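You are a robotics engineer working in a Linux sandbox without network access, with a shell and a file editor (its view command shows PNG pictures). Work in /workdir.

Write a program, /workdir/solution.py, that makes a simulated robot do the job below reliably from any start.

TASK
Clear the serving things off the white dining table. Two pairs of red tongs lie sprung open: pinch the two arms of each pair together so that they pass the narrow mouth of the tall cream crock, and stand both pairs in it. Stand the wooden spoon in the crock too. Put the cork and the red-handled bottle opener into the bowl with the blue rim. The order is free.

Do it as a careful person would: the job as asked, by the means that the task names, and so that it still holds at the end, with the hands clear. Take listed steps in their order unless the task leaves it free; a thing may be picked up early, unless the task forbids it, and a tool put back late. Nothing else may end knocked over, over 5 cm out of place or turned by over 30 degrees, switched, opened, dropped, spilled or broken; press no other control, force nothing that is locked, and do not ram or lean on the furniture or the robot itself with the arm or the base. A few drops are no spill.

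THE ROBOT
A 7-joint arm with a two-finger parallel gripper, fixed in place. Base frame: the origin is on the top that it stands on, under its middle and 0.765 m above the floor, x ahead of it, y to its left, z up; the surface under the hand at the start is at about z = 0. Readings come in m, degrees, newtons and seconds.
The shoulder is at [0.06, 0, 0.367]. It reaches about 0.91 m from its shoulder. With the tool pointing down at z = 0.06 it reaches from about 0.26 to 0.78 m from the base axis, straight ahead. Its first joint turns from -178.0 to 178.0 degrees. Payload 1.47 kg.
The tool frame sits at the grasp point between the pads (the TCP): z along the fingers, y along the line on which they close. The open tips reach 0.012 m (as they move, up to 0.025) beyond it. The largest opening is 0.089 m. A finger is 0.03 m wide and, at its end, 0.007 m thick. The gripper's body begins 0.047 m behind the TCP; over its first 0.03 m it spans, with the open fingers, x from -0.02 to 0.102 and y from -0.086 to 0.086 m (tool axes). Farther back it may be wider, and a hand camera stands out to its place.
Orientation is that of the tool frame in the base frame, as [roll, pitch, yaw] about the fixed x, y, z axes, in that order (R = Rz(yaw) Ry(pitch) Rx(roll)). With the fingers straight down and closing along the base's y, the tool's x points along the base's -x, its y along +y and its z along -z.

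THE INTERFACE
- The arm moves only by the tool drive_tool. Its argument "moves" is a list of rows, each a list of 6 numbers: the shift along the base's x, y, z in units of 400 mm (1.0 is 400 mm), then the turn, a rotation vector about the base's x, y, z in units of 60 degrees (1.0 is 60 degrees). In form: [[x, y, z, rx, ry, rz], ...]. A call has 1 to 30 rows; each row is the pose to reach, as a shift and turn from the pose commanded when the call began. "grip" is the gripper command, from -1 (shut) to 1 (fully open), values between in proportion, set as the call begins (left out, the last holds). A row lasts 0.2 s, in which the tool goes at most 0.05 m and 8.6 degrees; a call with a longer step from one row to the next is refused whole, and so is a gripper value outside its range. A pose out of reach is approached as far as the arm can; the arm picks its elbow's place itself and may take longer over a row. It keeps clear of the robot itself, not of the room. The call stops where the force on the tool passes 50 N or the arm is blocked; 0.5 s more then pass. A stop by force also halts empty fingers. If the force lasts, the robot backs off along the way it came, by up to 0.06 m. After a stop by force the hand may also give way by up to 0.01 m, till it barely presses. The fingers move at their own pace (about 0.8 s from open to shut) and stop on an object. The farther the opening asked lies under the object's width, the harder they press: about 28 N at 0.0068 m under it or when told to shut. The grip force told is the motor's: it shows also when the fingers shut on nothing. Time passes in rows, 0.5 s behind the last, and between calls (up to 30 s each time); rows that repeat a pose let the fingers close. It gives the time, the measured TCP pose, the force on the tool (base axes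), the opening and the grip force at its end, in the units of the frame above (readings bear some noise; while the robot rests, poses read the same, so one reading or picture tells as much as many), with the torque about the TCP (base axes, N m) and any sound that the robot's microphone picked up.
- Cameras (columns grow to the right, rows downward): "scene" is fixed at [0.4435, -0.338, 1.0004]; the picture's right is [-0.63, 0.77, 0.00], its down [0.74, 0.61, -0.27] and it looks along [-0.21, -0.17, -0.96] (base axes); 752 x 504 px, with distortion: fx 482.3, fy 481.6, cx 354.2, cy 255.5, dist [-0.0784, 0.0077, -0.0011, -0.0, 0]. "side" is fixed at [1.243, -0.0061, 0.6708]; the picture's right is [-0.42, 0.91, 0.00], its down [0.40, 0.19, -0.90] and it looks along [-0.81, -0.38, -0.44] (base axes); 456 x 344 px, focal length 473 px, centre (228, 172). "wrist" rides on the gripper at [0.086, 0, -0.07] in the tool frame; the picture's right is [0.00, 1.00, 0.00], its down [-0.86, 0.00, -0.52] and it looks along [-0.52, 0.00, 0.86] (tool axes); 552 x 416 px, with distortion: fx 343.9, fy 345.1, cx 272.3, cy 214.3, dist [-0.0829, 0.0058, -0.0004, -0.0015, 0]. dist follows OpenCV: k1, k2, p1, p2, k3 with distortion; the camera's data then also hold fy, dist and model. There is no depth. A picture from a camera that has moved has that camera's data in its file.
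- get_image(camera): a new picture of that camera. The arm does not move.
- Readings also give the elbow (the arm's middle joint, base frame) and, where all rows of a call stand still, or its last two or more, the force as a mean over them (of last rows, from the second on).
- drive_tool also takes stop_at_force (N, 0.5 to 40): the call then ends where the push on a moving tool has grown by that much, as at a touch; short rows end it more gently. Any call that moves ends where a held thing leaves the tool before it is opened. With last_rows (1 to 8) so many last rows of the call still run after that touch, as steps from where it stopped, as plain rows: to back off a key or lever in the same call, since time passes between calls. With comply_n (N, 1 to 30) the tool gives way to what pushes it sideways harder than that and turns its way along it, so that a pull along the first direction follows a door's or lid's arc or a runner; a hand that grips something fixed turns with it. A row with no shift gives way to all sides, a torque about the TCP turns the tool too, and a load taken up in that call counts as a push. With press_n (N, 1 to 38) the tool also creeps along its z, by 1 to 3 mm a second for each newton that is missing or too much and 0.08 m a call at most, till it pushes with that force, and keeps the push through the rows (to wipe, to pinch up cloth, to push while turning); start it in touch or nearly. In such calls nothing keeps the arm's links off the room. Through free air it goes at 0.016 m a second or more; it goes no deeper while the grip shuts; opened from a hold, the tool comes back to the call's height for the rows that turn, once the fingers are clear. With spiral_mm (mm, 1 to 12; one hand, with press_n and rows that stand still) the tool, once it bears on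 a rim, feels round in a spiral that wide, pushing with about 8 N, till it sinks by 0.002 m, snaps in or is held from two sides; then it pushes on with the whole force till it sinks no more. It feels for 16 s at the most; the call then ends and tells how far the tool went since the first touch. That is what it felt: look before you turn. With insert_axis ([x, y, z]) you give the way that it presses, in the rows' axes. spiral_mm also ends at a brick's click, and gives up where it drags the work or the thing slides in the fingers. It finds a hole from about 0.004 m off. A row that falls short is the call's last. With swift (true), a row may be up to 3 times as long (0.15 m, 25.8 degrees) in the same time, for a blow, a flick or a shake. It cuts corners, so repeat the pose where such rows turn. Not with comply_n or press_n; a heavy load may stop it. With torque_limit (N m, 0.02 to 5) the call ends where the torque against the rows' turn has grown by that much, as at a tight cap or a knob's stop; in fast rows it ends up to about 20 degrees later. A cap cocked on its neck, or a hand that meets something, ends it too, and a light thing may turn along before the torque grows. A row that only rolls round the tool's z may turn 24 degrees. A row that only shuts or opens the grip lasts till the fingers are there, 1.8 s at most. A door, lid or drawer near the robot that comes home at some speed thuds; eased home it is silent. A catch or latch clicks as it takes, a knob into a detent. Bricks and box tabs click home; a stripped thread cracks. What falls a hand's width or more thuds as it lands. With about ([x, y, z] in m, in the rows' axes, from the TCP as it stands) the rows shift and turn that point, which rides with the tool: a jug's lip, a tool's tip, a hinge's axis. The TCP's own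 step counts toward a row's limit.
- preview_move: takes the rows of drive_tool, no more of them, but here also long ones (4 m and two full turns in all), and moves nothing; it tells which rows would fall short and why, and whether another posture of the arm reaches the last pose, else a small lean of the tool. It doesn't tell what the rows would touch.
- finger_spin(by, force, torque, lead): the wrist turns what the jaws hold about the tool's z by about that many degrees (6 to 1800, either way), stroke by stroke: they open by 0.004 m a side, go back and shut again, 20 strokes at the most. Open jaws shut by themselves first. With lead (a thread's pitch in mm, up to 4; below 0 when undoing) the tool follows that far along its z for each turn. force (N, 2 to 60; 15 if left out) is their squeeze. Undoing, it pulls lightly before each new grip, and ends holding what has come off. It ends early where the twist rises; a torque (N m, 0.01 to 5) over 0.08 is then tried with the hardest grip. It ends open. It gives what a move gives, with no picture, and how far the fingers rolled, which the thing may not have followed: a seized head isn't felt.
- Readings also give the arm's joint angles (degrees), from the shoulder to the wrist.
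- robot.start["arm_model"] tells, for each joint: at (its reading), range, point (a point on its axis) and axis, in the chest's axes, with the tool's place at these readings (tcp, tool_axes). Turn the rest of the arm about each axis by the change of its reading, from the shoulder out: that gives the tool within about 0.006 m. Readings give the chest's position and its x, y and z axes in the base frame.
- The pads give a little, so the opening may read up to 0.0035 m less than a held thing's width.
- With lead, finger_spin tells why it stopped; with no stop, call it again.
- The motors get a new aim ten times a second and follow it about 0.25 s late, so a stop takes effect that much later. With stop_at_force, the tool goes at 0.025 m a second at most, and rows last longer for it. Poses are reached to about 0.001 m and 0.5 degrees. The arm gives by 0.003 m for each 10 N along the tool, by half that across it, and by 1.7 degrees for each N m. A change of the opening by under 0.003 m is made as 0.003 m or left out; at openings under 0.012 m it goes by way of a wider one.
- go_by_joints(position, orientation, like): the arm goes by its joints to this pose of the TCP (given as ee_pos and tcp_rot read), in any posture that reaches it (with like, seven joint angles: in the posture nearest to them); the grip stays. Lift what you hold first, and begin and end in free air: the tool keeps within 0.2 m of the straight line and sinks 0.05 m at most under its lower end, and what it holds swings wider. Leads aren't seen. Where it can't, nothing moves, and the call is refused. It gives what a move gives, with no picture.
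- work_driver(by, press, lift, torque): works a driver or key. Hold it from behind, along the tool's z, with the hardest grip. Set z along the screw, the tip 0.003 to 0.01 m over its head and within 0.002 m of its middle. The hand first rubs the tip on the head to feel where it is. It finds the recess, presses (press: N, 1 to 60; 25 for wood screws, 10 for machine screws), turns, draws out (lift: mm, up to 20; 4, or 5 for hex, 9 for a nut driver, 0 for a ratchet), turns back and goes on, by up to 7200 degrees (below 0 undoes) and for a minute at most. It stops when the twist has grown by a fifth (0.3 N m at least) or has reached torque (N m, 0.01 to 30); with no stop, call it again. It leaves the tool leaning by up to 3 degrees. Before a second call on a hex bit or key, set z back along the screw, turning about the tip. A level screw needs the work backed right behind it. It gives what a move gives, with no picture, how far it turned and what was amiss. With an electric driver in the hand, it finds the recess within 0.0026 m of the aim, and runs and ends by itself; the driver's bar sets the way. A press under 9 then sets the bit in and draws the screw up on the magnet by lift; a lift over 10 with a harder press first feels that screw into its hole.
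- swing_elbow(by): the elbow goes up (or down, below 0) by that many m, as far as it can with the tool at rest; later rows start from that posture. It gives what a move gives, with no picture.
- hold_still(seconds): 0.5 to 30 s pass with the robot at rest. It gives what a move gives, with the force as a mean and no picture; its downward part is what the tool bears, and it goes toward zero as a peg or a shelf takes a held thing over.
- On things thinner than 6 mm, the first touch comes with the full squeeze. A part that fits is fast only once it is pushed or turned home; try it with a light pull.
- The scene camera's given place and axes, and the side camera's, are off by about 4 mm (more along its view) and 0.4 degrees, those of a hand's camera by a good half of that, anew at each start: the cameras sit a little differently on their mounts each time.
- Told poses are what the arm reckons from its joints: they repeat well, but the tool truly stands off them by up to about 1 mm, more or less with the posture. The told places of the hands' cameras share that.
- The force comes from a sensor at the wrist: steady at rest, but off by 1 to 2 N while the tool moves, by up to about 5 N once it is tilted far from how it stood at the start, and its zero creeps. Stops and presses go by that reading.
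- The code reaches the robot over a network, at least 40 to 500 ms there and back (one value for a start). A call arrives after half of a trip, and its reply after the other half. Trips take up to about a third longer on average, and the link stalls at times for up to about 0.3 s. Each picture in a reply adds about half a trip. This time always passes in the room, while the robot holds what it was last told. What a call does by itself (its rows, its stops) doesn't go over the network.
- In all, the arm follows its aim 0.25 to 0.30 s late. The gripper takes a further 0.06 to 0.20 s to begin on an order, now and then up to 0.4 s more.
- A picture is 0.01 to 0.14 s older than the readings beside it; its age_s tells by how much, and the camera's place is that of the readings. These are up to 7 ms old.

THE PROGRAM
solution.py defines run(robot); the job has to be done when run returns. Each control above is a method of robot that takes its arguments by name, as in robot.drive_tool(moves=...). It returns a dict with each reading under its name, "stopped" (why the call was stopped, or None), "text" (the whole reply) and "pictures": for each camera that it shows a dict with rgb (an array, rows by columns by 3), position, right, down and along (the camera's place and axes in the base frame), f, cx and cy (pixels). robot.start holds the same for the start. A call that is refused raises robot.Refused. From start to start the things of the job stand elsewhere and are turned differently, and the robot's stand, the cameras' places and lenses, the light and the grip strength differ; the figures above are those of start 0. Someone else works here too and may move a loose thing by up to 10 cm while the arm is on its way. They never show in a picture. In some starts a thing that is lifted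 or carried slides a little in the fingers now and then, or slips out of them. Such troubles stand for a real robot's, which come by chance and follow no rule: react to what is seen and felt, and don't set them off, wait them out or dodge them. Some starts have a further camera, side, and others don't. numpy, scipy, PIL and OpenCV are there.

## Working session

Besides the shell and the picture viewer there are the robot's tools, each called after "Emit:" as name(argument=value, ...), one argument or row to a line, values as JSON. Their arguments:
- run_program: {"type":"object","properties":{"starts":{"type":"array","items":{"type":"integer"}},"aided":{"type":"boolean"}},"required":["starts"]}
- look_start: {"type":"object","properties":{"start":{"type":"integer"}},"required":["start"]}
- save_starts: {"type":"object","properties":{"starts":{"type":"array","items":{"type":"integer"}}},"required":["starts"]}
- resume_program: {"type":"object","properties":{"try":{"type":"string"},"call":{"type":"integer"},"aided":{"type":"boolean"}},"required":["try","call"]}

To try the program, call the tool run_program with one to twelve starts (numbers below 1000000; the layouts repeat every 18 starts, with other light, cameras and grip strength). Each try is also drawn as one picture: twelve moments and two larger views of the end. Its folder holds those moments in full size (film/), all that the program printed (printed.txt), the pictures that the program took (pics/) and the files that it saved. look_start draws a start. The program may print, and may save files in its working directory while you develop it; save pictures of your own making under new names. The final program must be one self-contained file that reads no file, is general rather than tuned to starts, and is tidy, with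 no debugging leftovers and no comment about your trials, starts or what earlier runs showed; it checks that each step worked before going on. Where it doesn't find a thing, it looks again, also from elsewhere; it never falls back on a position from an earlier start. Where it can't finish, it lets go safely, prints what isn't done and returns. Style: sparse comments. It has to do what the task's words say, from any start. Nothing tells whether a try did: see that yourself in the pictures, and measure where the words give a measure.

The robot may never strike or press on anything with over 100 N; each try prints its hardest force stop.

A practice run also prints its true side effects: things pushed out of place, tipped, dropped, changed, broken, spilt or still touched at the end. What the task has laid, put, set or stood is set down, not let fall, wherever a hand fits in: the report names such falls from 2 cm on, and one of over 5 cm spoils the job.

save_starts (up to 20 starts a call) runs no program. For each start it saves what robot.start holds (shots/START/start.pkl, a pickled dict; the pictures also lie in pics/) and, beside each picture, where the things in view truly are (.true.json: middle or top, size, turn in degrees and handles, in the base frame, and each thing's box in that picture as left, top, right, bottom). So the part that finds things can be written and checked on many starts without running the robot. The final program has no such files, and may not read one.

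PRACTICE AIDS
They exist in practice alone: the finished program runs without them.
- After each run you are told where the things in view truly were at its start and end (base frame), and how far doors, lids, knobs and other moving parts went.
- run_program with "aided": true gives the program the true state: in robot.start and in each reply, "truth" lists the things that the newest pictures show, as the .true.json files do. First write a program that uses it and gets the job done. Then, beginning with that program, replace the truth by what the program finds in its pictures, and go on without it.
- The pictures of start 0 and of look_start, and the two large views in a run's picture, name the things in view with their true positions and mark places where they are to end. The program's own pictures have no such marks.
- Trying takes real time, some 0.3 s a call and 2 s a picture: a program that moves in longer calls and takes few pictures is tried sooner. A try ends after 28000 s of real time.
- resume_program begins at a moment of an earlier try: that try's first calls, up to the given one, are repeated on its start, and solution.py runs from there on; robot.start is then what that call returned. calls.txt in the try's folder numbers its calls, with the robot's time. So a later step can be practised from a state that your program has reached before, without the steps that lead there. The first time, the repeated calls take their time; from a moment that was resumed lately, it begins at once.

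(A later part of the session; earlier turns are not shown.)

```bash
cd /workdir && cat src/40_job.py
```

```text
# ---------------------------------------------------------------- the job

ORDER = (CORK, OPENER, SPOON, TONGS)
PARKED = rad([0, -35, 0, 125, 0, 90, 0])
COLUMN = np.array([(0.06, 0, z) for z in (0.13, 0.19, 0.25)])
CLEAR_HEIGHT = 0.56
BOWL_RELEASE = 0.012
PUSH, PUSH_GAP = 0.035, 0.009
PATIENCE = 9
Held = collections.namedtuple("Held", "kind grip")


def carried(kind, grip):
    return np.c_[carry(grip, kind.spheres[:, :3]), kind.spheres[:, 3:]]


def gripping(opening):
    """The hand's spheres for work close to the table."""
    hand = hand_spheres(opening)
    hand[len(PALM):, 3] -= 0.0015
    return hand


class Job:
    def __init__(self, robot):
        self.robot = robot
        self.arm = Arm(robot.start)
        self.planner = Planner(self.arm)
        self.driver = Driver(robot, self.arm)
        eye = robot.start["pictures"]["wrist"]
        self.mount = inv(self.driver.tool) @ frame(eye["position"], eye["right"], eye["along"])
        self.scene_shift = np.zeros(3)
        self.pushed = np.zeros(3)
        self.world = self.scene = self.held = self.rest = self.bearing = None

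    # ------------------------------------------------------------ moving

    def hand(self):
        hand = hand_spheres(self.driver.opening)
        return np.r_[hand, carried(*self.held)] if self.held else hand

    def holding(self):
        return self.held is not None and self.driver.opening > 0.55 * self.held.kind.held_width

    def checked(self, stopped):
        if self.held and not self.holding():
            raise Trouble("it slipped out of the fingers")
        if stopped:
            raise Trouble(f"the arm was stopped ({stopped})")

    def move(self, poses, speed=0.12, guard=None):
        self.checked(self.driver.through(poses, speed, guard))

    def feel(self, poses, speed, force):
        """Moves until something is touched; tells whether it was."""
        touched = self.driver.through(poses, speed, force) is not None
        self.checked(None)
        return touched

    def choose(self, room, ways, hand, accept=None):
        """The best way that the arm can follow, and the posture to begin it in."""
        which, paths, costs = self.planner.postures(room, ways, hand, self.driver.joints)
        refused = set()
        for k in np.argsort(costs):
            if which[k] not in refused and len(refused) < 10:
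                if accept is None or accept(ways.tracks[which[k]]):
                    return ways.tracks[which[k]], paths[k, 0]
                refused.add(which[k])
        raise NoWay("the arm cannot get there")

    def can(self, step, *arguments):
        try:
            step(*arguments)
        except NoWay:
            return False
        return True

    def go(self, q):
        room, hand, now = self.world.room(), self.hand(), self.driver.joints
        target = self.arm.tool_at(q)
        gaps, end = self.planner.straight(room, now, [target], hand)
        if joint_distance(end, q) < 0.2 and gaps.min() > min(gaps[0], gaps[-1], 0.02) - 0.003:
            return self.move([target], 0.16)

        def toll(tools):
            xy = carry(tools @ self.held.grip, self.held.kind.balance * X[None])[:, 0, :2]
            return 4 * ramp(-depth_in(self.world.table, xy), -0.12, 0).mean()

        self.checked(self.driver.follow(self.planner.route(room, now, q, hand, toll if self.held else None)))

    def withdraw(self):
        """Backs the hand out into free air."""
        room, tool = self.world.room(), self.driver.tool
        if room.hand_gap(tool, self.hand()) < 0.025:
            goals = [shifted(tool, 0.09 * unit(up * Z - back * tool[:3, 2])) for up, back in ((1, 0), (1, 1), (0, 1))]
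            gaps = [self.planner.straight(room, self.driver.joints, [T], self.hand())[0] for T in goals]
            self.driver.through([goals[np.argmax([g.mean() + g.min() for g in gaps])]], 0.025, 10)

    # ------------------------------------------------------------ looking

    def hiders(self, q):
        centres, radii, _ = self.arm.spheres(self.arm.frames(q), hand_spheres(self.driver.opening))
        return np.r_[COLUMN, centres], np.r_[[0.07] * len(COLUMN), radii]

    def scene_view(self):
        picture = dict(self.robot.get_image(camera="scene")["pictures"]["scene"])
        picture["position"] = picture["position"] + self.scene_shift
        self.scene = View(picture, *self.hiders(self.driver.joints), False)
        return self.scene

    def wrist_view(self):
        fingers = hand_spheres(self.driver.opening)[len(PALM):]
        picture = self.robot.get_image(camera="wrist")["pictures"]["wrist"]
        return View(picture, carry(self.driver.tool, fingers[:, :3]), fingers[:, 3], True)

    def table_points(self):
        xy = self.world.chart.xy[::10, ::10].reshape(-1, 2)
        xy = xy[self.world.on_table(xy)]
        return np.c_[xy, np.zeros(len(xy))]

    def park(self):
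        """Folds the arm away where it hides least of the table."""
        now = self.driver.joints
        pixels = self.scene.pixels(self.table_points())
        postures = np.array([PARKED + (a, 0, 0, 0, 0, 0, now[6]) for a in rad(np.arange(-160, 161, 10))])
        postures = postures[self.world.room().arm_gap(self.arm, postures, self.hand()) > 0.02]
        self.go(min(postures, key=lambda q: sample(self.scene.balls(*self.hiders(q)).astype("f"), pixels).mean()
                    + 0.03 * abs(q[0] - now[0])))

    def peer_at(self, point, distances):
        """A picture of this place from the hand's camera."""
        room, ways = self.world.room(), []
        for a, pitch, distance in itertools.product(rad(np.arange(0, 360, 30)), rad([88, 75, 60]), distances):
            along = np.cos(pitch) * heading(a) - np.sin(pitch) * Z
            if room.gap(point - np.linspace(0.1, distance, 12)[:, None] * along, 0.02 * np.ones(12), 0) > 0:
                eye = frame(point - distance * along, np.cross(along, Z), along)
                ways.append(([eye @ inv(self.mount)], 1 - np.sin(pitch) + distance))
        self.go(self.choose(room, gather(ways), self.hand() + (0, 0, 0, 0, 0.03))[1])
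        self.driver.grip(OPEN)
        return self.wrist_view()

    def sweep(self, found):
        """Looks the table over with the hand's camera, first where the scene camera sees least."""
        points = self.table_points()
        worth = 1.2 - sample(self.world.open_table(self.scene).seen, self.scene.pixels(points))
        near = norm(points[:, None] - points, axis=-1) < 0.16
        for _ in range(7):
            best = np.argmax(near @ worth)
            worth[near[best]] = 0
            try:
                if found(self.peer_at(points[best], (0.42, 0.52))):
                    return True
            except NoWay:
                continue
        return False

    def take_stock(self):
        self.park()
        for rim in self.world.survey(self.scene_view()):
            known = self.world.vessels.get(rim)
            if known is not None and self.world.spot_vessel(self.peer_at(np.r_[known, rim.height], (0.3, 0.4)), rim):
                continue
            self.world.vessels.pop(rim, None)
            self.sweep(lambda view: self.world.spot_vessel(view, rim))

    def align_cameras(self):
        """Shifts the scene camera so that it agrees with the hand's camera about the vessels."""
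        shifts = []
        for rim, before in list(self.world.vessels.items()):
            if self.world.spot_vessel(self.peer_at(np.r_[before, rim.height], (0.26, 0.32, 0.4)), rim):
                shifts.append(self.world.vessels[rim] - before)
        shifts = [shift for shift in shifts if norm(shift) < 0.025]
        if shifts:
            self.scene_shift[:2] = np.mean(shifts, 0)

    def find_vessel(self, view, rim):
        """Finds the vessel anew; tells how far it is from where it was."""
        before = self.world.vessels[rim]
        if not (self.world.spot_vessel(view, rim) or self.world.spot_vessel(self.scene_view(), rim)):
            raise Trouble(f"the {rim.name} is not where it was")
        return norm(self.world.vessels[rim] - before)

    def find_grip(self, view, wide):
        """Finds how the held thing sits in the fingers now."""
        kind, grip = self.held
        if kind is not CORK:
            tool = self.driver.tool
            at, quality = in_hand(view, kind, tool @ grip, spot(tool, 0.01 * Z), wide)
            if quality > 0.35:
                self.held = Held(kind, inv(tool) @ at)
            elif not wide:
                self.find_grip(view, True)
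            else:
                raise Trouble("it has turned too far in the fingers")

    # ------------------------------------------------------------ taking

    def plan_grip(self, thing, final):
        kind, world = thing.kind, self.world
        room, ways = world.room(thing), grips(thing, final)
        for_bowl = kind in (CORK, OPENER)
        if final and for_bowl:
            task, prices = self.bowl_task(kind), {}
            able, _ = self.planner.shortlist(room, ways, gripping(kind.span), len(ways.prices))
            ways = Ways(ways.tracks[able], ways.prices[able])
            for k, track in enumerate(ways.tracks):
                grip = grip_of(thing, track[-1])
                key = tuple(np.round(grip[:3] * (9, 0, 0, 150)).ravel())
                if key not in prices:
                    best, price = self.planner.shortlist(*task(grip), 1)
                    prices[key] = min(price[best], default=np.inf)
                ways.prices[k] += prices[key]

        def accept(track):
            grip = grip_of(thing, track[-1])
            if room.hand_gap(track, gripping(grip_opening(kind, grip))).min() < 0:
                return False
            return not final or self.can(self.plan_bowl if for_bowl else self.plan_crock, kind, grip)

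        return self.choose(room, ways, gripping(kind.span), accept)

    def refind(self, view, thing):
        world = self.world
        seen, quality = settle(world.open_table(view, thing), thing, 0.008)
        if thing.kind is CORK or quality < thing.kind.sure:
            seen = world.spot_thing(view, thing.kind, Chart(thing.middle[:2], 0.3, 0.002), thing)
        if seen is None:
            world.mistakes.append((thing.kind, thing.middle[:2]))
            raise Trouble("it is not where it was seen")
        world.note(seen, thing)
        return seen

    def take(self, thing, final):
        kind, track = thing.kind, None
        for _ in range(6):
            if track is None:
                track, q = self.plan_grip(thing, final)
                opening = grip_opening(kind, grip_of(thing, track[-1]))
                self.go(q)
                self.driver.grip(opening)
            above = self.wrist_view()
            before, thing = thing, self.refind(above, thing)
            track = followed(track, before, thing)
            if track is None or self.planner.straight(self.world.room(thing), self.driver.joints, track,
                                                      gripping(opening))[0].min() < -0.002:
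                track = None
                continue
            self.move(track[:-1], 0.05)
            self.move(track[-1:], 0.025, 6)
            at = between_pads(above, self.world.open_table(self.wrist_view(), thing), thing, spot(track[-1], 0.01 * Z))
            if at is not None:
                return self.lift(thing, at, track[0])
            self.move(track[:1], 0.06)
        raise Trouble("it does not stay where it was seen")

    def lift(self, thing, at, above):
        kind = thing.kind
        self.driver.grip(0)
        if not 0.6 < self.driver.opening / kind.held_width < 1.3:
            self.driver.grip(kind.span)
            raise Trouble("the fingers did not close on it")
        self.held = Held(kind, grip_of(Thing(kind, at), self.driver.tool))
        self.rest = shifted(self.driver.tool @ self.held.grip, -Thing(kind, at).middle * (1, 1, 0))
        self.world.loose.remove(thing)
        self.move([above], 0.06)
        self.find_grip(self.wrist_view(), True)

    # ------------------------------------------------------------ setting down

    def release(self, opening):
        self.driver.grip(opening)
        self.held = None

    def set_down(self, track):
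        """Lowers the held thing along the track's end until it rests."""
        if not self.feel([raised(track[-1], 0.015)], 0.025, 3.5):
            self.feel([raised(track[-1], -0.012)], 0.008, 2.5)
        return self.driver.tool[2, 3] - track[-1][2, 3]

    def bowl_task(self, kind):
        """A function that gives the room, the ways into the bowl and the hand for a grip."""
        world = self.world
        if BOWL_LIP not in world.vessels:
            raise NoWay("the bowl was not found")
        room, hand = world.room(contents=False), gripping(kind.held_width + BOWL_RELEASE)
        taken = np.concatenate([np.zeros((0, 3)), *world.laid.values()])
        return lambda grip: (room, into_bowl(kind, grip, world.bowl, taken), hand)

    def plan_bowl(self, kind, grip):
        return self.choose(*self.bowl_task(kind)(grip))

    def lay_in_bowl(self):
        kind = self.held.kind
        for _ in range(5):
            track, q = self.plan_bowl(*self.held)
            self.go(q)
            planned = track[-1] @ self.held.grip
            view = self.wrist_view()
            self.find_grip(view, True)
            before = self.world.bowl
            moved = self.find_vessel(view, BOWL_LIP)
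            track = track_to(shifted(planned, np.r_[self.world.bowl - before, 0]) @ inv(self.held.grip), 0.09 * Z)
            gaps, _ = self.planner.straight(self.world.room(contents=False), self.driver.joints, track,
                                            gripping(kind.held_width + BOWL_RELEASE))
            if moved > 0.02 or gaps.min() < -0.004:
                continue
            self.move(track[:1], 0.06)
            short = self.set_down(track)
            xy, score, visible = find_rim(self.wrist_view(), BOWL_LIP, self.world.bowl, 0.02)
            if short < 0.03 and (visible < 0.2 or score > 0.3 and norm(xy - self.world.bowl) < 0.015):
                break
            self.move(track[:1], 0.06)
        else:
            raise Trouble("it could not be lowered into the bowl")
        self.release(self.driver.opening + BOWL_RELEASE)
        self.move(track[:1], 0.05)

    def slot(self, kind):
        return SPOON_SLOT if kind is SPOON else TONGS_SLOTS[self.world.stood.count(TONGS)]

    def plan_crock(self, kind, grip):
        world = self.world
        if CROCK_LIP not in world.vessels:
            raise NoWay("the crock was not found")
        room = world.room(contents=False)
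        outward = np.arctan2(*(world.crock - self.arm.shoulder[:2])[::-1])
        bearings = [(outward + rad(a), abs(a + 15) / 40) for a in range(-60, 61, 15)]
        if world.stood:
            bearings = [(self.bearing + rad(a), abs(a) / 5) for a in (0, -12, 12, -25, 25)]
        return self.choose(room, into_crock(kind, grip, world.crock, bearings, self.slot(kind)), hand_spheres(0.036),
                           lambda track: room.hand_gap(track[:3], carried(kind, grip)).min() > 0)

    def stand_in_crock(self):
        kind, world = self.held.kind, self.world
        slot = self.slot(kind)
        for dodge in DODGES:
            track, q = self.plan_crock(*self.held)
            bearing = np.arctan2(*(track[3] - track[2])[1::-1, 3])
            self.go(q)
            view = self.wrist_view()
            self.find_grip(view, True)
            if self.find_vessel(view, CROCK_LIP) > 0.025:
                continue
            if self.insert(standing(kind, world.crock, bearing, np.add(slot.foot, dodge), slot.neck), bearing):
                break
        else:
            raise Trouble("it could not be lowered into the crock")
        leant = standing(kind, world.crock, bearing, slot.lean_foot, slot.lean_neck)
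        self.feel([raised(leant, self.tip()[2] - CROCK_FLOOR + 0.003) @ inv(self.held.grip)], 0.025, 6)
        self.release(self.driver.opening + 0.018)
        self.bearing = self.bearing if world.stood else bearing
        world.stood.append(kind)
        self.move([self.driver.tool @ pose(-0.1 * Z)], 0.05)

    def tip(self):
        return spot(self.driver.tool @ self.held.grip, self.held.kind.tip * X)

    def insert(self, entry, bearing):
        """Lowers the held thing to the crock's floor; where that fails, it is drawn out again."""
        def tool(length):
            return drawn_out(entry, length) @ inv(self.held.grip)

        behind = -0.07 * heading(bearing)
        self.move([shifted(tool(HOVER), behind)], 0.1)
        if not self.feel([tool(HOVER)], 0.025, 4):
            self.find_grip(self.wrist_view(), False)
            if not self.feel([tool(HOVER), tool(0.018)], 0.025, 4.5):
                self.feel([tool(-0.015)], 0.008, 3)
            if self.tip()[2] < CROCK_FLOOR + 0.025:
                if find_rim(self.wrist_view(), CROCK_LIP, self.world.crock, 0.012)[1] > 0.17:
                    return True
        self.move([tool(HOVER)], 0.05)
        self.move([shifted(tool(HOVER), behind)], 0.06)
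        return False

    def lay_on_table(self):
        """Lays the held thing on a free place, turned so that it can be taken well."""
        kind, grip = self.held
        world, room = self.world, self.world.room()
        opening = grip_opening(kind, grip)
        points = self.table_points()
        points = points[world.on_table(points[:, :2], 0.07) & (np.abs(norm(points, axis=1) - 0.55) < 0.2)][::2]
        ways = []
        for point, turn in itertools.product(points, rad(np.arange(-180, 180, 20))):
            at = pose(point, turn * Z) @ self.rest
            spheres = carry(at, kind.spheres[:, :3])
            if world.on_table(spheres[:, :2], 0.035).all():
                spare = min(room.tree.query(spheres)[0].min(), room.distance(spheres).min(), 0.12)
                price = 3 * abs(norm(point) - 0.55) - 12 * spare - at[:3, 0] @ unit(point)
                price += 0.15 * abs(turn) + 0.3 * norm(point - self.driver.tool[:3, 3])
                ways += [(track_to(raised(at, drop) @ inv(grip), 0.08 * Z), price + 30 * drop)
                         for drop in (0.002, 0.012) if spare > 0.045]
        ways = gather(ways)

        def retakable(track):
            return self.can(self.plan_grip, Thing(kind, track[-1] @ grip), True)

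        try:
            track, q = self.choose(room, ways, gripping(opening), retakable)
        except NoWay:
            track, q = self.choose(room, ways, gripping(opening))
        self.go(q)
        self.set_down(track)
        self.release(opening)
        self.move(track[:1], 0.05)

    # ------------------------------------------------------------ the whole

    def candidates(self, kind):
        world = self.world

        def spotted(view):
            thing = world.spot_thing(view, kind, world.chart)
            if thing:
                world.note(thing)
            return thing is not None

        if not any(thing.kind is kind for thing in world.loose):
            world.mistakes = [mistake for mistake in world.mistakes if mistake[0] is not kind]
            if not self.sweep(spotted):
                raise NoWay("it was not found")
        return [thing for thing in world.loose if thing.kind is kind]

    def plan_push(self, thing):
        """How to slide the crock a little, out of the hand's way to the thing."""
        world = self.world
        crock, ways, options = world.crock, grips(thing, False), []
        others = Room(world.bouquet, [t.cloud for t in world.loose] + world.vessel_clouds()[1:] + [world.clutter])
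        for a in rad(np.arange(0, 360, 20)):
            shift = PUSH * heading(a) - self.pushed
            world.vessels[CROCK_LIP] = crock + shift[:2]
            best, prices = self.planner.shortlist(world.room(thing), ways, gripping(thing.kind.span), 12)
            free = others.tree.query(CROCK + (*world.crock, 0))[0].min() > 0.012 and world.on_table(world.crock, 0.08)
            world.vessels[CROCK_LIP] = crock
            if len(best) and free and norm(shift) > 0.015:
                options.append((prices[best].mean() - 0.05 * len(best), tuple(shift)))
        for _, shift in sorted(options):
            shift, hand = np.array(shift), gripping(PUSH_OPENING)
            try:
                track, q = self.choose(world.room(), against_crock(crock, unit(shift)), hand)
            except NoWay:
                continue
            if self.planner.straight(others, q, [*track, shifted(track[-1], 1.4 * shift)], hand)[0].min() > 0:
                return track, q, shift
        raise NoWay("the hand cannot get at it")

    def push_crock(self, thing):
        track, q, shift = self.plan_push(thing)
        before = self.world.crock
        self.go(q)
        self.driver.grip(PUSH_OPENING)
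        if not self.world.spot_vessel(self.scene_view(), CROCK_LIP) or norm(self.world.crock - before) < 0.012:
            self.move(track[1:], 0.025, 4)
            self.driver.through([shifted(track[-1], shift + PUSH_GAP * unit(shift))], 0.015, 20)
            self.pushed += shift
            self.world.vessels[CROCK_LIP] = before + shift[:2]
            self.move([track[-1], track[0]], 0.06)

    def clear_away(self, kind, turn):
        things = self.candidates(kind)
        things = things[turn % len(things):] + things[:turn % len(things)]
        for final, thing in itertools.product((True, False), things):
            if self.can(self.plan_grip, thing, final):
                self.take(thing, final)
                if not final:
                    return self.lay_on_table()
                return self.lay_in_bowl() if kind in (CORK, OPENER) else self.stand_in_crock()
        self.push_crock(things[0])

    def recover(self):
        """Ends with an empty hand in free air."""
        if not self.holding():
            self.held = None
        self.withdraw()
        if self.held:
            try:
                self.lay_on_table()
            except Trouble:
                if self.holding():
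                    self.driver.through([raised(self.driver.tool, -0.6)], 0.025, 3)
                self.release(self.driver.opening + 0.02)
                self.withdraw()

    def run(self):
        self.move([raised(self.driver.tool, CLEAR_HEIGHT - self.driver.tool[2, 3])])
        self.world = World(self.scene_view())
        self.take_stock()
        self.align_cameras()
        setbacks = collections.Counter()
        for _ in range(40):
            kind = None
            try:
                self.take_stock()
                due = [kind for kind in ORDER if self.world.missing(kind) and setbacks[kind] < PATIENCE]
                if not due:
                    return
                kind = min(due, key=lambda kind: setbacks[kind] // 4)
                self.clear_away(kind, setbacks[kind])
            except (Trouble, self.robot.Refused) as trouble:
                print(f"{kind.name if kind else 'looking round'}: {trouble}")
                setbacks[kind] += 4 if isinstance(trouble, NoWay) else 1
                self.recover()


def run(robot):
    job = Job(robot)
    try:
        job.run()
    except (Trouble, robot.Refused) as trouble:
        print(f"Stopped: {trouble}")
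    left = [kind.name for kind in ORDER for _ in range(job.world.missing(kind) if job.world else kind.count)]
    print("Not done: " + ", ".join(left) if left else "All done.")
```

```bash
cd /workdir && cat dev/h.py dev/common.py dev/phys4.py dev/mont.py; cat /tmp/f.py; ls runs shots/2 shots/2/pics
```

```text
"""Dev harness: loads the modules and the saved pictures."""
import sys,glob,json,pickle,os,time
sys.path.insert(0,'/workdir/dev')
from mont import mont
from u import load
for f in sorted(glob.glob('/workdir/src/*.py')): exec(compile(open(f).read(),f,'exec'))
exec(open('/workdir/dev/common.py').read())
np.set_printoptions(precision=4,suppress=True,linewidth=170)
STARTS=[s for s in range(18) if s!=9]
def start(s): return pickle.load(open(f'/workdir/shots/{s}/start.pkl','rb'))
def truth(s):
    out=[]
    for c in ('scene','side','wrist'):
        p=f'/workdir/shots/{s}/pics/000_{c}.true.json'
        if os.path.exists(p):
            j=json.load(open(p)); j=j if isinstance(j,list) else j.get('things',j)
            for t in j:
                key=lambda t:(t['name'],tuple(t.get('centre',t.get('top',[0]))))
                if key(t) not in map(key,out): out.append(t)
    return out
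def world(s):
    tr=truth(s); N={t['name']:t for t in tr}
    things=[x for x in map(from_truth,[t for t in tr if 'yaw' in t and 'tilt' in t]) if x]
    crock=np.array(N['crock']['top'][:2] if 'crock' in N else N['utensil crock']['centre'][:2]); bowl=np.array(N['breakfast bowl']['centre'][:2])
    bq=bowl+(np.array([-.191,.446]) if s!=3 else pose(turn=rad(45)*Z)[:2,:2]@[-.191,.446])
    return things,crock,bowl,bq
def mkview(st,cam,arm=None):
    arm=arm or Arm(st); c,r,_=arm.spheres(arm.frames(rad(st['joint angles'])),hand_spheres(st['grip_width']))
    if cam=='wrist': c,r=c[len(LINKS)+len(PALM):],r[len(LINKS)+len(PALM):]
    else: c=np.r_[c,[(.06,0,z) for z in (.13,.19,.25)]]; r=np.r_[r,[.07]*3]
    return View(st['pictures'][cam],c,r,cam=='wrist')
def camT(p):
    C=np.eye(4); C[:3]=np.c_[p['right'],p['down'],p['along'],p['position']]; return C
def mount(s):
    st=start(s%18); tool=pose(st['ee_pos'],Rotation.from_euler('xyz',st['tcp_rot'],degrees=True).as_rotvec()); return inv(tool)@camT(st['pictures']['wrist'])
def wview(f,s,opening):
    p=load(f); tool=camT(p)@inv(mount(s)); u,_,vt=np.linalg.svd(tool[:3,:3]); tool[:3,:3]=u@vt; h=hand_spheres(opening)[len(PALM):]
    return View(p,carry(tool,h[:,:3]),h[:,3],True),tool,p['rgb'][...,::-1].copy()
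def draw(im,v,parts,T,col=(0,255,0)):
    c,_=cv2.findContours(v.silhouette(parts,T),cv2.RETR_LIST,cv2.CHAIN_APPROX_NONE); cv2.drawContours(im,c,-1,col,1)
def zoom(im,v,shape,T,box,z,col=(0,255,0)):
    x0,y0,x1,y1=box; im=cv2.resize(im[y0:y1,x0:x1],None,fx=z,fy=z,interpolation=cv2.INTER_CUBIC)
    P,N=v.outline(shape,T)
    for p,n in zip(v.pixels(carry(T,P))[1:],N[1:]):
        c=(p-(x0,y0)+.5)*z-.5; t=np.array([-n[1],n[0]])/2*z; cv2.line(im,tuple(np.round(c-t).astype(int)),tuple(np.round(c+t).astype(int)),col,1)
    return im
class FakeRobot:
    class Refused(Exception): pass
    def __init__(s,st): s.start=st
def fakejob(s):
    st=start(s); j=Job(FakeRobot(st)); v=mkview(st,'scene'); j.scene=v; j.world=w=World(v); th,cr,bo,bq=world(s)
    w.survey(v); w.loose=th; w.vessels={CROCK_LIP:cr,BOWL_LIP:bo}; w.bouquet=bq
    j.driver.reading=dict(st); setq(j,PARKED); return j
def setq(j,q):
    T=j.arm.tool_at(q); j.driver.reading.update({'joint angles':np.degrees(q),'ee_pos':T[:3,3],'tcp_rot':Rotation.from_matrix(T[:3,:3]).as_euler('xyz',degrees=True)})


def from_truth(t):
    c=np.array(t.get('centre',t.get('top'))); a=rad(t['yaw']); n=t['name']; P=lambda z: pose((c[0],c[1],z),a*Z)
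    if n=='tongs': return Thing(TONGS,P(c[2])@pose(turn=-rad(t['tilt'])*Y)@pose((-.1305,-.0148,0)))
    if n=='wooden spoon': return Thing(SPOON,P(.006)@pose((-.1495,0,0)))
    if n=='bottle opener': return Thing(OPENER,P(.011)@pose((-.07,0,0)))
    if n=='wine cork': return Thing(CORK,frame(c,Z,X))


def run(robot):
    np.set_printoptions(precision=4,suppress=True,linewidth=170)
    j=Job(robot); d=j.driver
    j.move([raised(d.tool, CLEAR_HEIGHT - d.tool[2, 3])]); j.world=w=World(j.scene_view()); j.take_stock(); j.align_cameras()
    def tr(tag):
        d.rest(.5); r=robot.get_image(camera='scene'); t=[t for t in r['truth'] if 'crock' in t['name']]
        print(tag,'w',d.opening,'F',d.force,d.reading['ft_torque'],[{k:v for k,v in x.items() if k not in('box','name','size')} for x in t])
    print(w.crock,j.scene_shift); tr('start')
    out=np.arctan2(w.crock[1],w.crock[0]-.06); a=rad(10) if w.crock[0]>.38 else rad(180)
    dr=heading(a); side=np.cross(Z,dr); side*=np.sign(side@heading(out))
    P=[(p,f) for p in(90,80,70) for f in(1,-1)]
    ways=gather([(track_to(tool_on(np.r_[w.crock,.193]+.041*dr,side,rad(p),f,.18),.06*Z),abs(p-90)/100) for p,f in P])
    track,q=j.choose(Room(w.bouquet),ways,hand_spheres(.03)); print(track[-1],np.degrees(q))
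    j.go(q); d.grip(.032); j.wrist_view(); print(d.through(track[1:],.025,4)); tr('down'); j.wrist_view(); d.grip(0); tr('shut'); T=d.tool
    for h in (.003,.006,.012,.02):
        print(d.through([raised(T,h)],.01)); tr(f'up {h}')
    j.wrist_view(); d.through([raised(T,.006)],.01)
    print(d.through([shifted(T,.006*Z+.08*dr)],.025)); tr('dragged')
    print(d.through([shifted(T,.006*Z+.04*dr)],.025)); tr('back')
    print(d.through([shifted(T,.04*dr)],.01)); tr('lowered'); d.grip(.032); d.through([raised(d.tool,.06)],.04); tr('end')
import sys, cv2, numpy as np, os
def mont(files,out,cols=3,scale=1.0):
    ims=[]
    for f in files:
        im=cv2.imread(f) if isinstance(f,str) else f.copy()
        if scale!=1: im=cv2.resize(im,None,fx=scale,fy=scale,interpolation=cv2.INTER_AREA if scale<1 else cv2.INTER_CUBIC)
        if isinstance(f,str): cv2.putText(im,os.path.basename(f)[:-4],(4,16),0,.5,(255,0,255),1)
        ims.append(im)
    h=max(i.shape[0] for i in ims); w=max(i.shape[1] for i in ims)
    ims=[cv2.copyMakeBorder(i,0,h-i.shape[0],0,w-i.shape[1],0) for i in ims]
    while len(ims)%cols: ims.append(ims[0]*0)
    cv2.imwrite(out,np.vstack([np.hstack(ims[k:k+cols]) for k in range(0,len(ims),cols)]),[1,90])
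if __name__=='__main__':
    mont(sys.argv[4:],sys.argv[1],int(sys.argv[2]),float(sys.argv[3]))
exec(open('/workdir/dev/h.py').read())
for s in (list(map(int,sys.argv[1:])) or STARTS):
    j=fakejob(s); w=j.world; print(s,end=' ')
    for k in (CORK,OPENER,SPOON,TONGS,TONGS):
      for _ in range(2):
        t0=time.time(); ok=False
        for final,t in itertools.product((True,False),[t for t in w.loose if t.kind is k]):
            try: tr,q=j.plan_grip(t,final)
            except NoWay: continue
            g=grip_of(t,tr[-1]); gi=inv(g); ok=True; w.loose.remove(t)
            print(f'| {k.name[:3]}{"" if final else " RESTAGE"} x{gi[0,3]*1e3:.0f} d{np.degrees(np.arcsin(-tr[-1][2,2])):.0f} r{j.arm.stretch(tr).max():.2f} g{w.room().arm_gap(j.arm,j.planner.straight(w.room(),q,tr,gripping(.05))[1],hand_spheres(.05)[:10])*1e3:.0f}',end=' ')
            if final and k in(CORK,OPENER):
                tr,q=j.plan_bowl(k,g); at=tr[-1]@g; w.laid[k]=np.array([(*w.bowl,.03)]); print(f'b{np.degrees(np.arcsin(-tr[-1][2,2])):.0f} s{np.degrees(np.arcsin(at[2,0])):.0f} z{spot(at,k.balance*X)[2]*1e3:.0f} r{j.arm.stretch(tr).max():.2f}',end=' ')
            elif final:
                tr,q=j.plan_crock(k,g); b=np.arctan2(*(tr[3]-tr[2])[1::-1,3]); j.bearing=j.bearing if w.stood else b; w.stood.append(k); print(f'c{np.degrees(b-np.arctan2(w.crock[1],w.crock[0]-.06)):.0f}',end=' ')
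            if time.time()-t0>3: print(f'{time.time()-t0:.0f}s',end=' ')
            break
        if ok: break
        try: tr,q,sh=j.plan_push(t); w.vessels[CROCK_LIP]=w.crock+sh[:2]; j.pushed+=sh; print('| PUSH',sh[:2].round(3),f'{time.time()-t0:.0f}s',end=' ')
        except NoWay: print('|',k.name,'NONE',end=' '); break
    print(flush=True)
runs:
002_start13
003_start11
003_start15
003_start2
004_start13
005_start13
006_start13
006_start4
007_start13
007_start4
008_start13
008_start4
009_start13
009_start4
010_start2

shots/2:
pics
start.pkl

shots/2/pics:
000_scene.json
000_scene.png
000_scene.true.json
000_side.json
000_side.png
000_side.true.json
000_wrist.json
000_wrist.png
000_wrist.true.json
```

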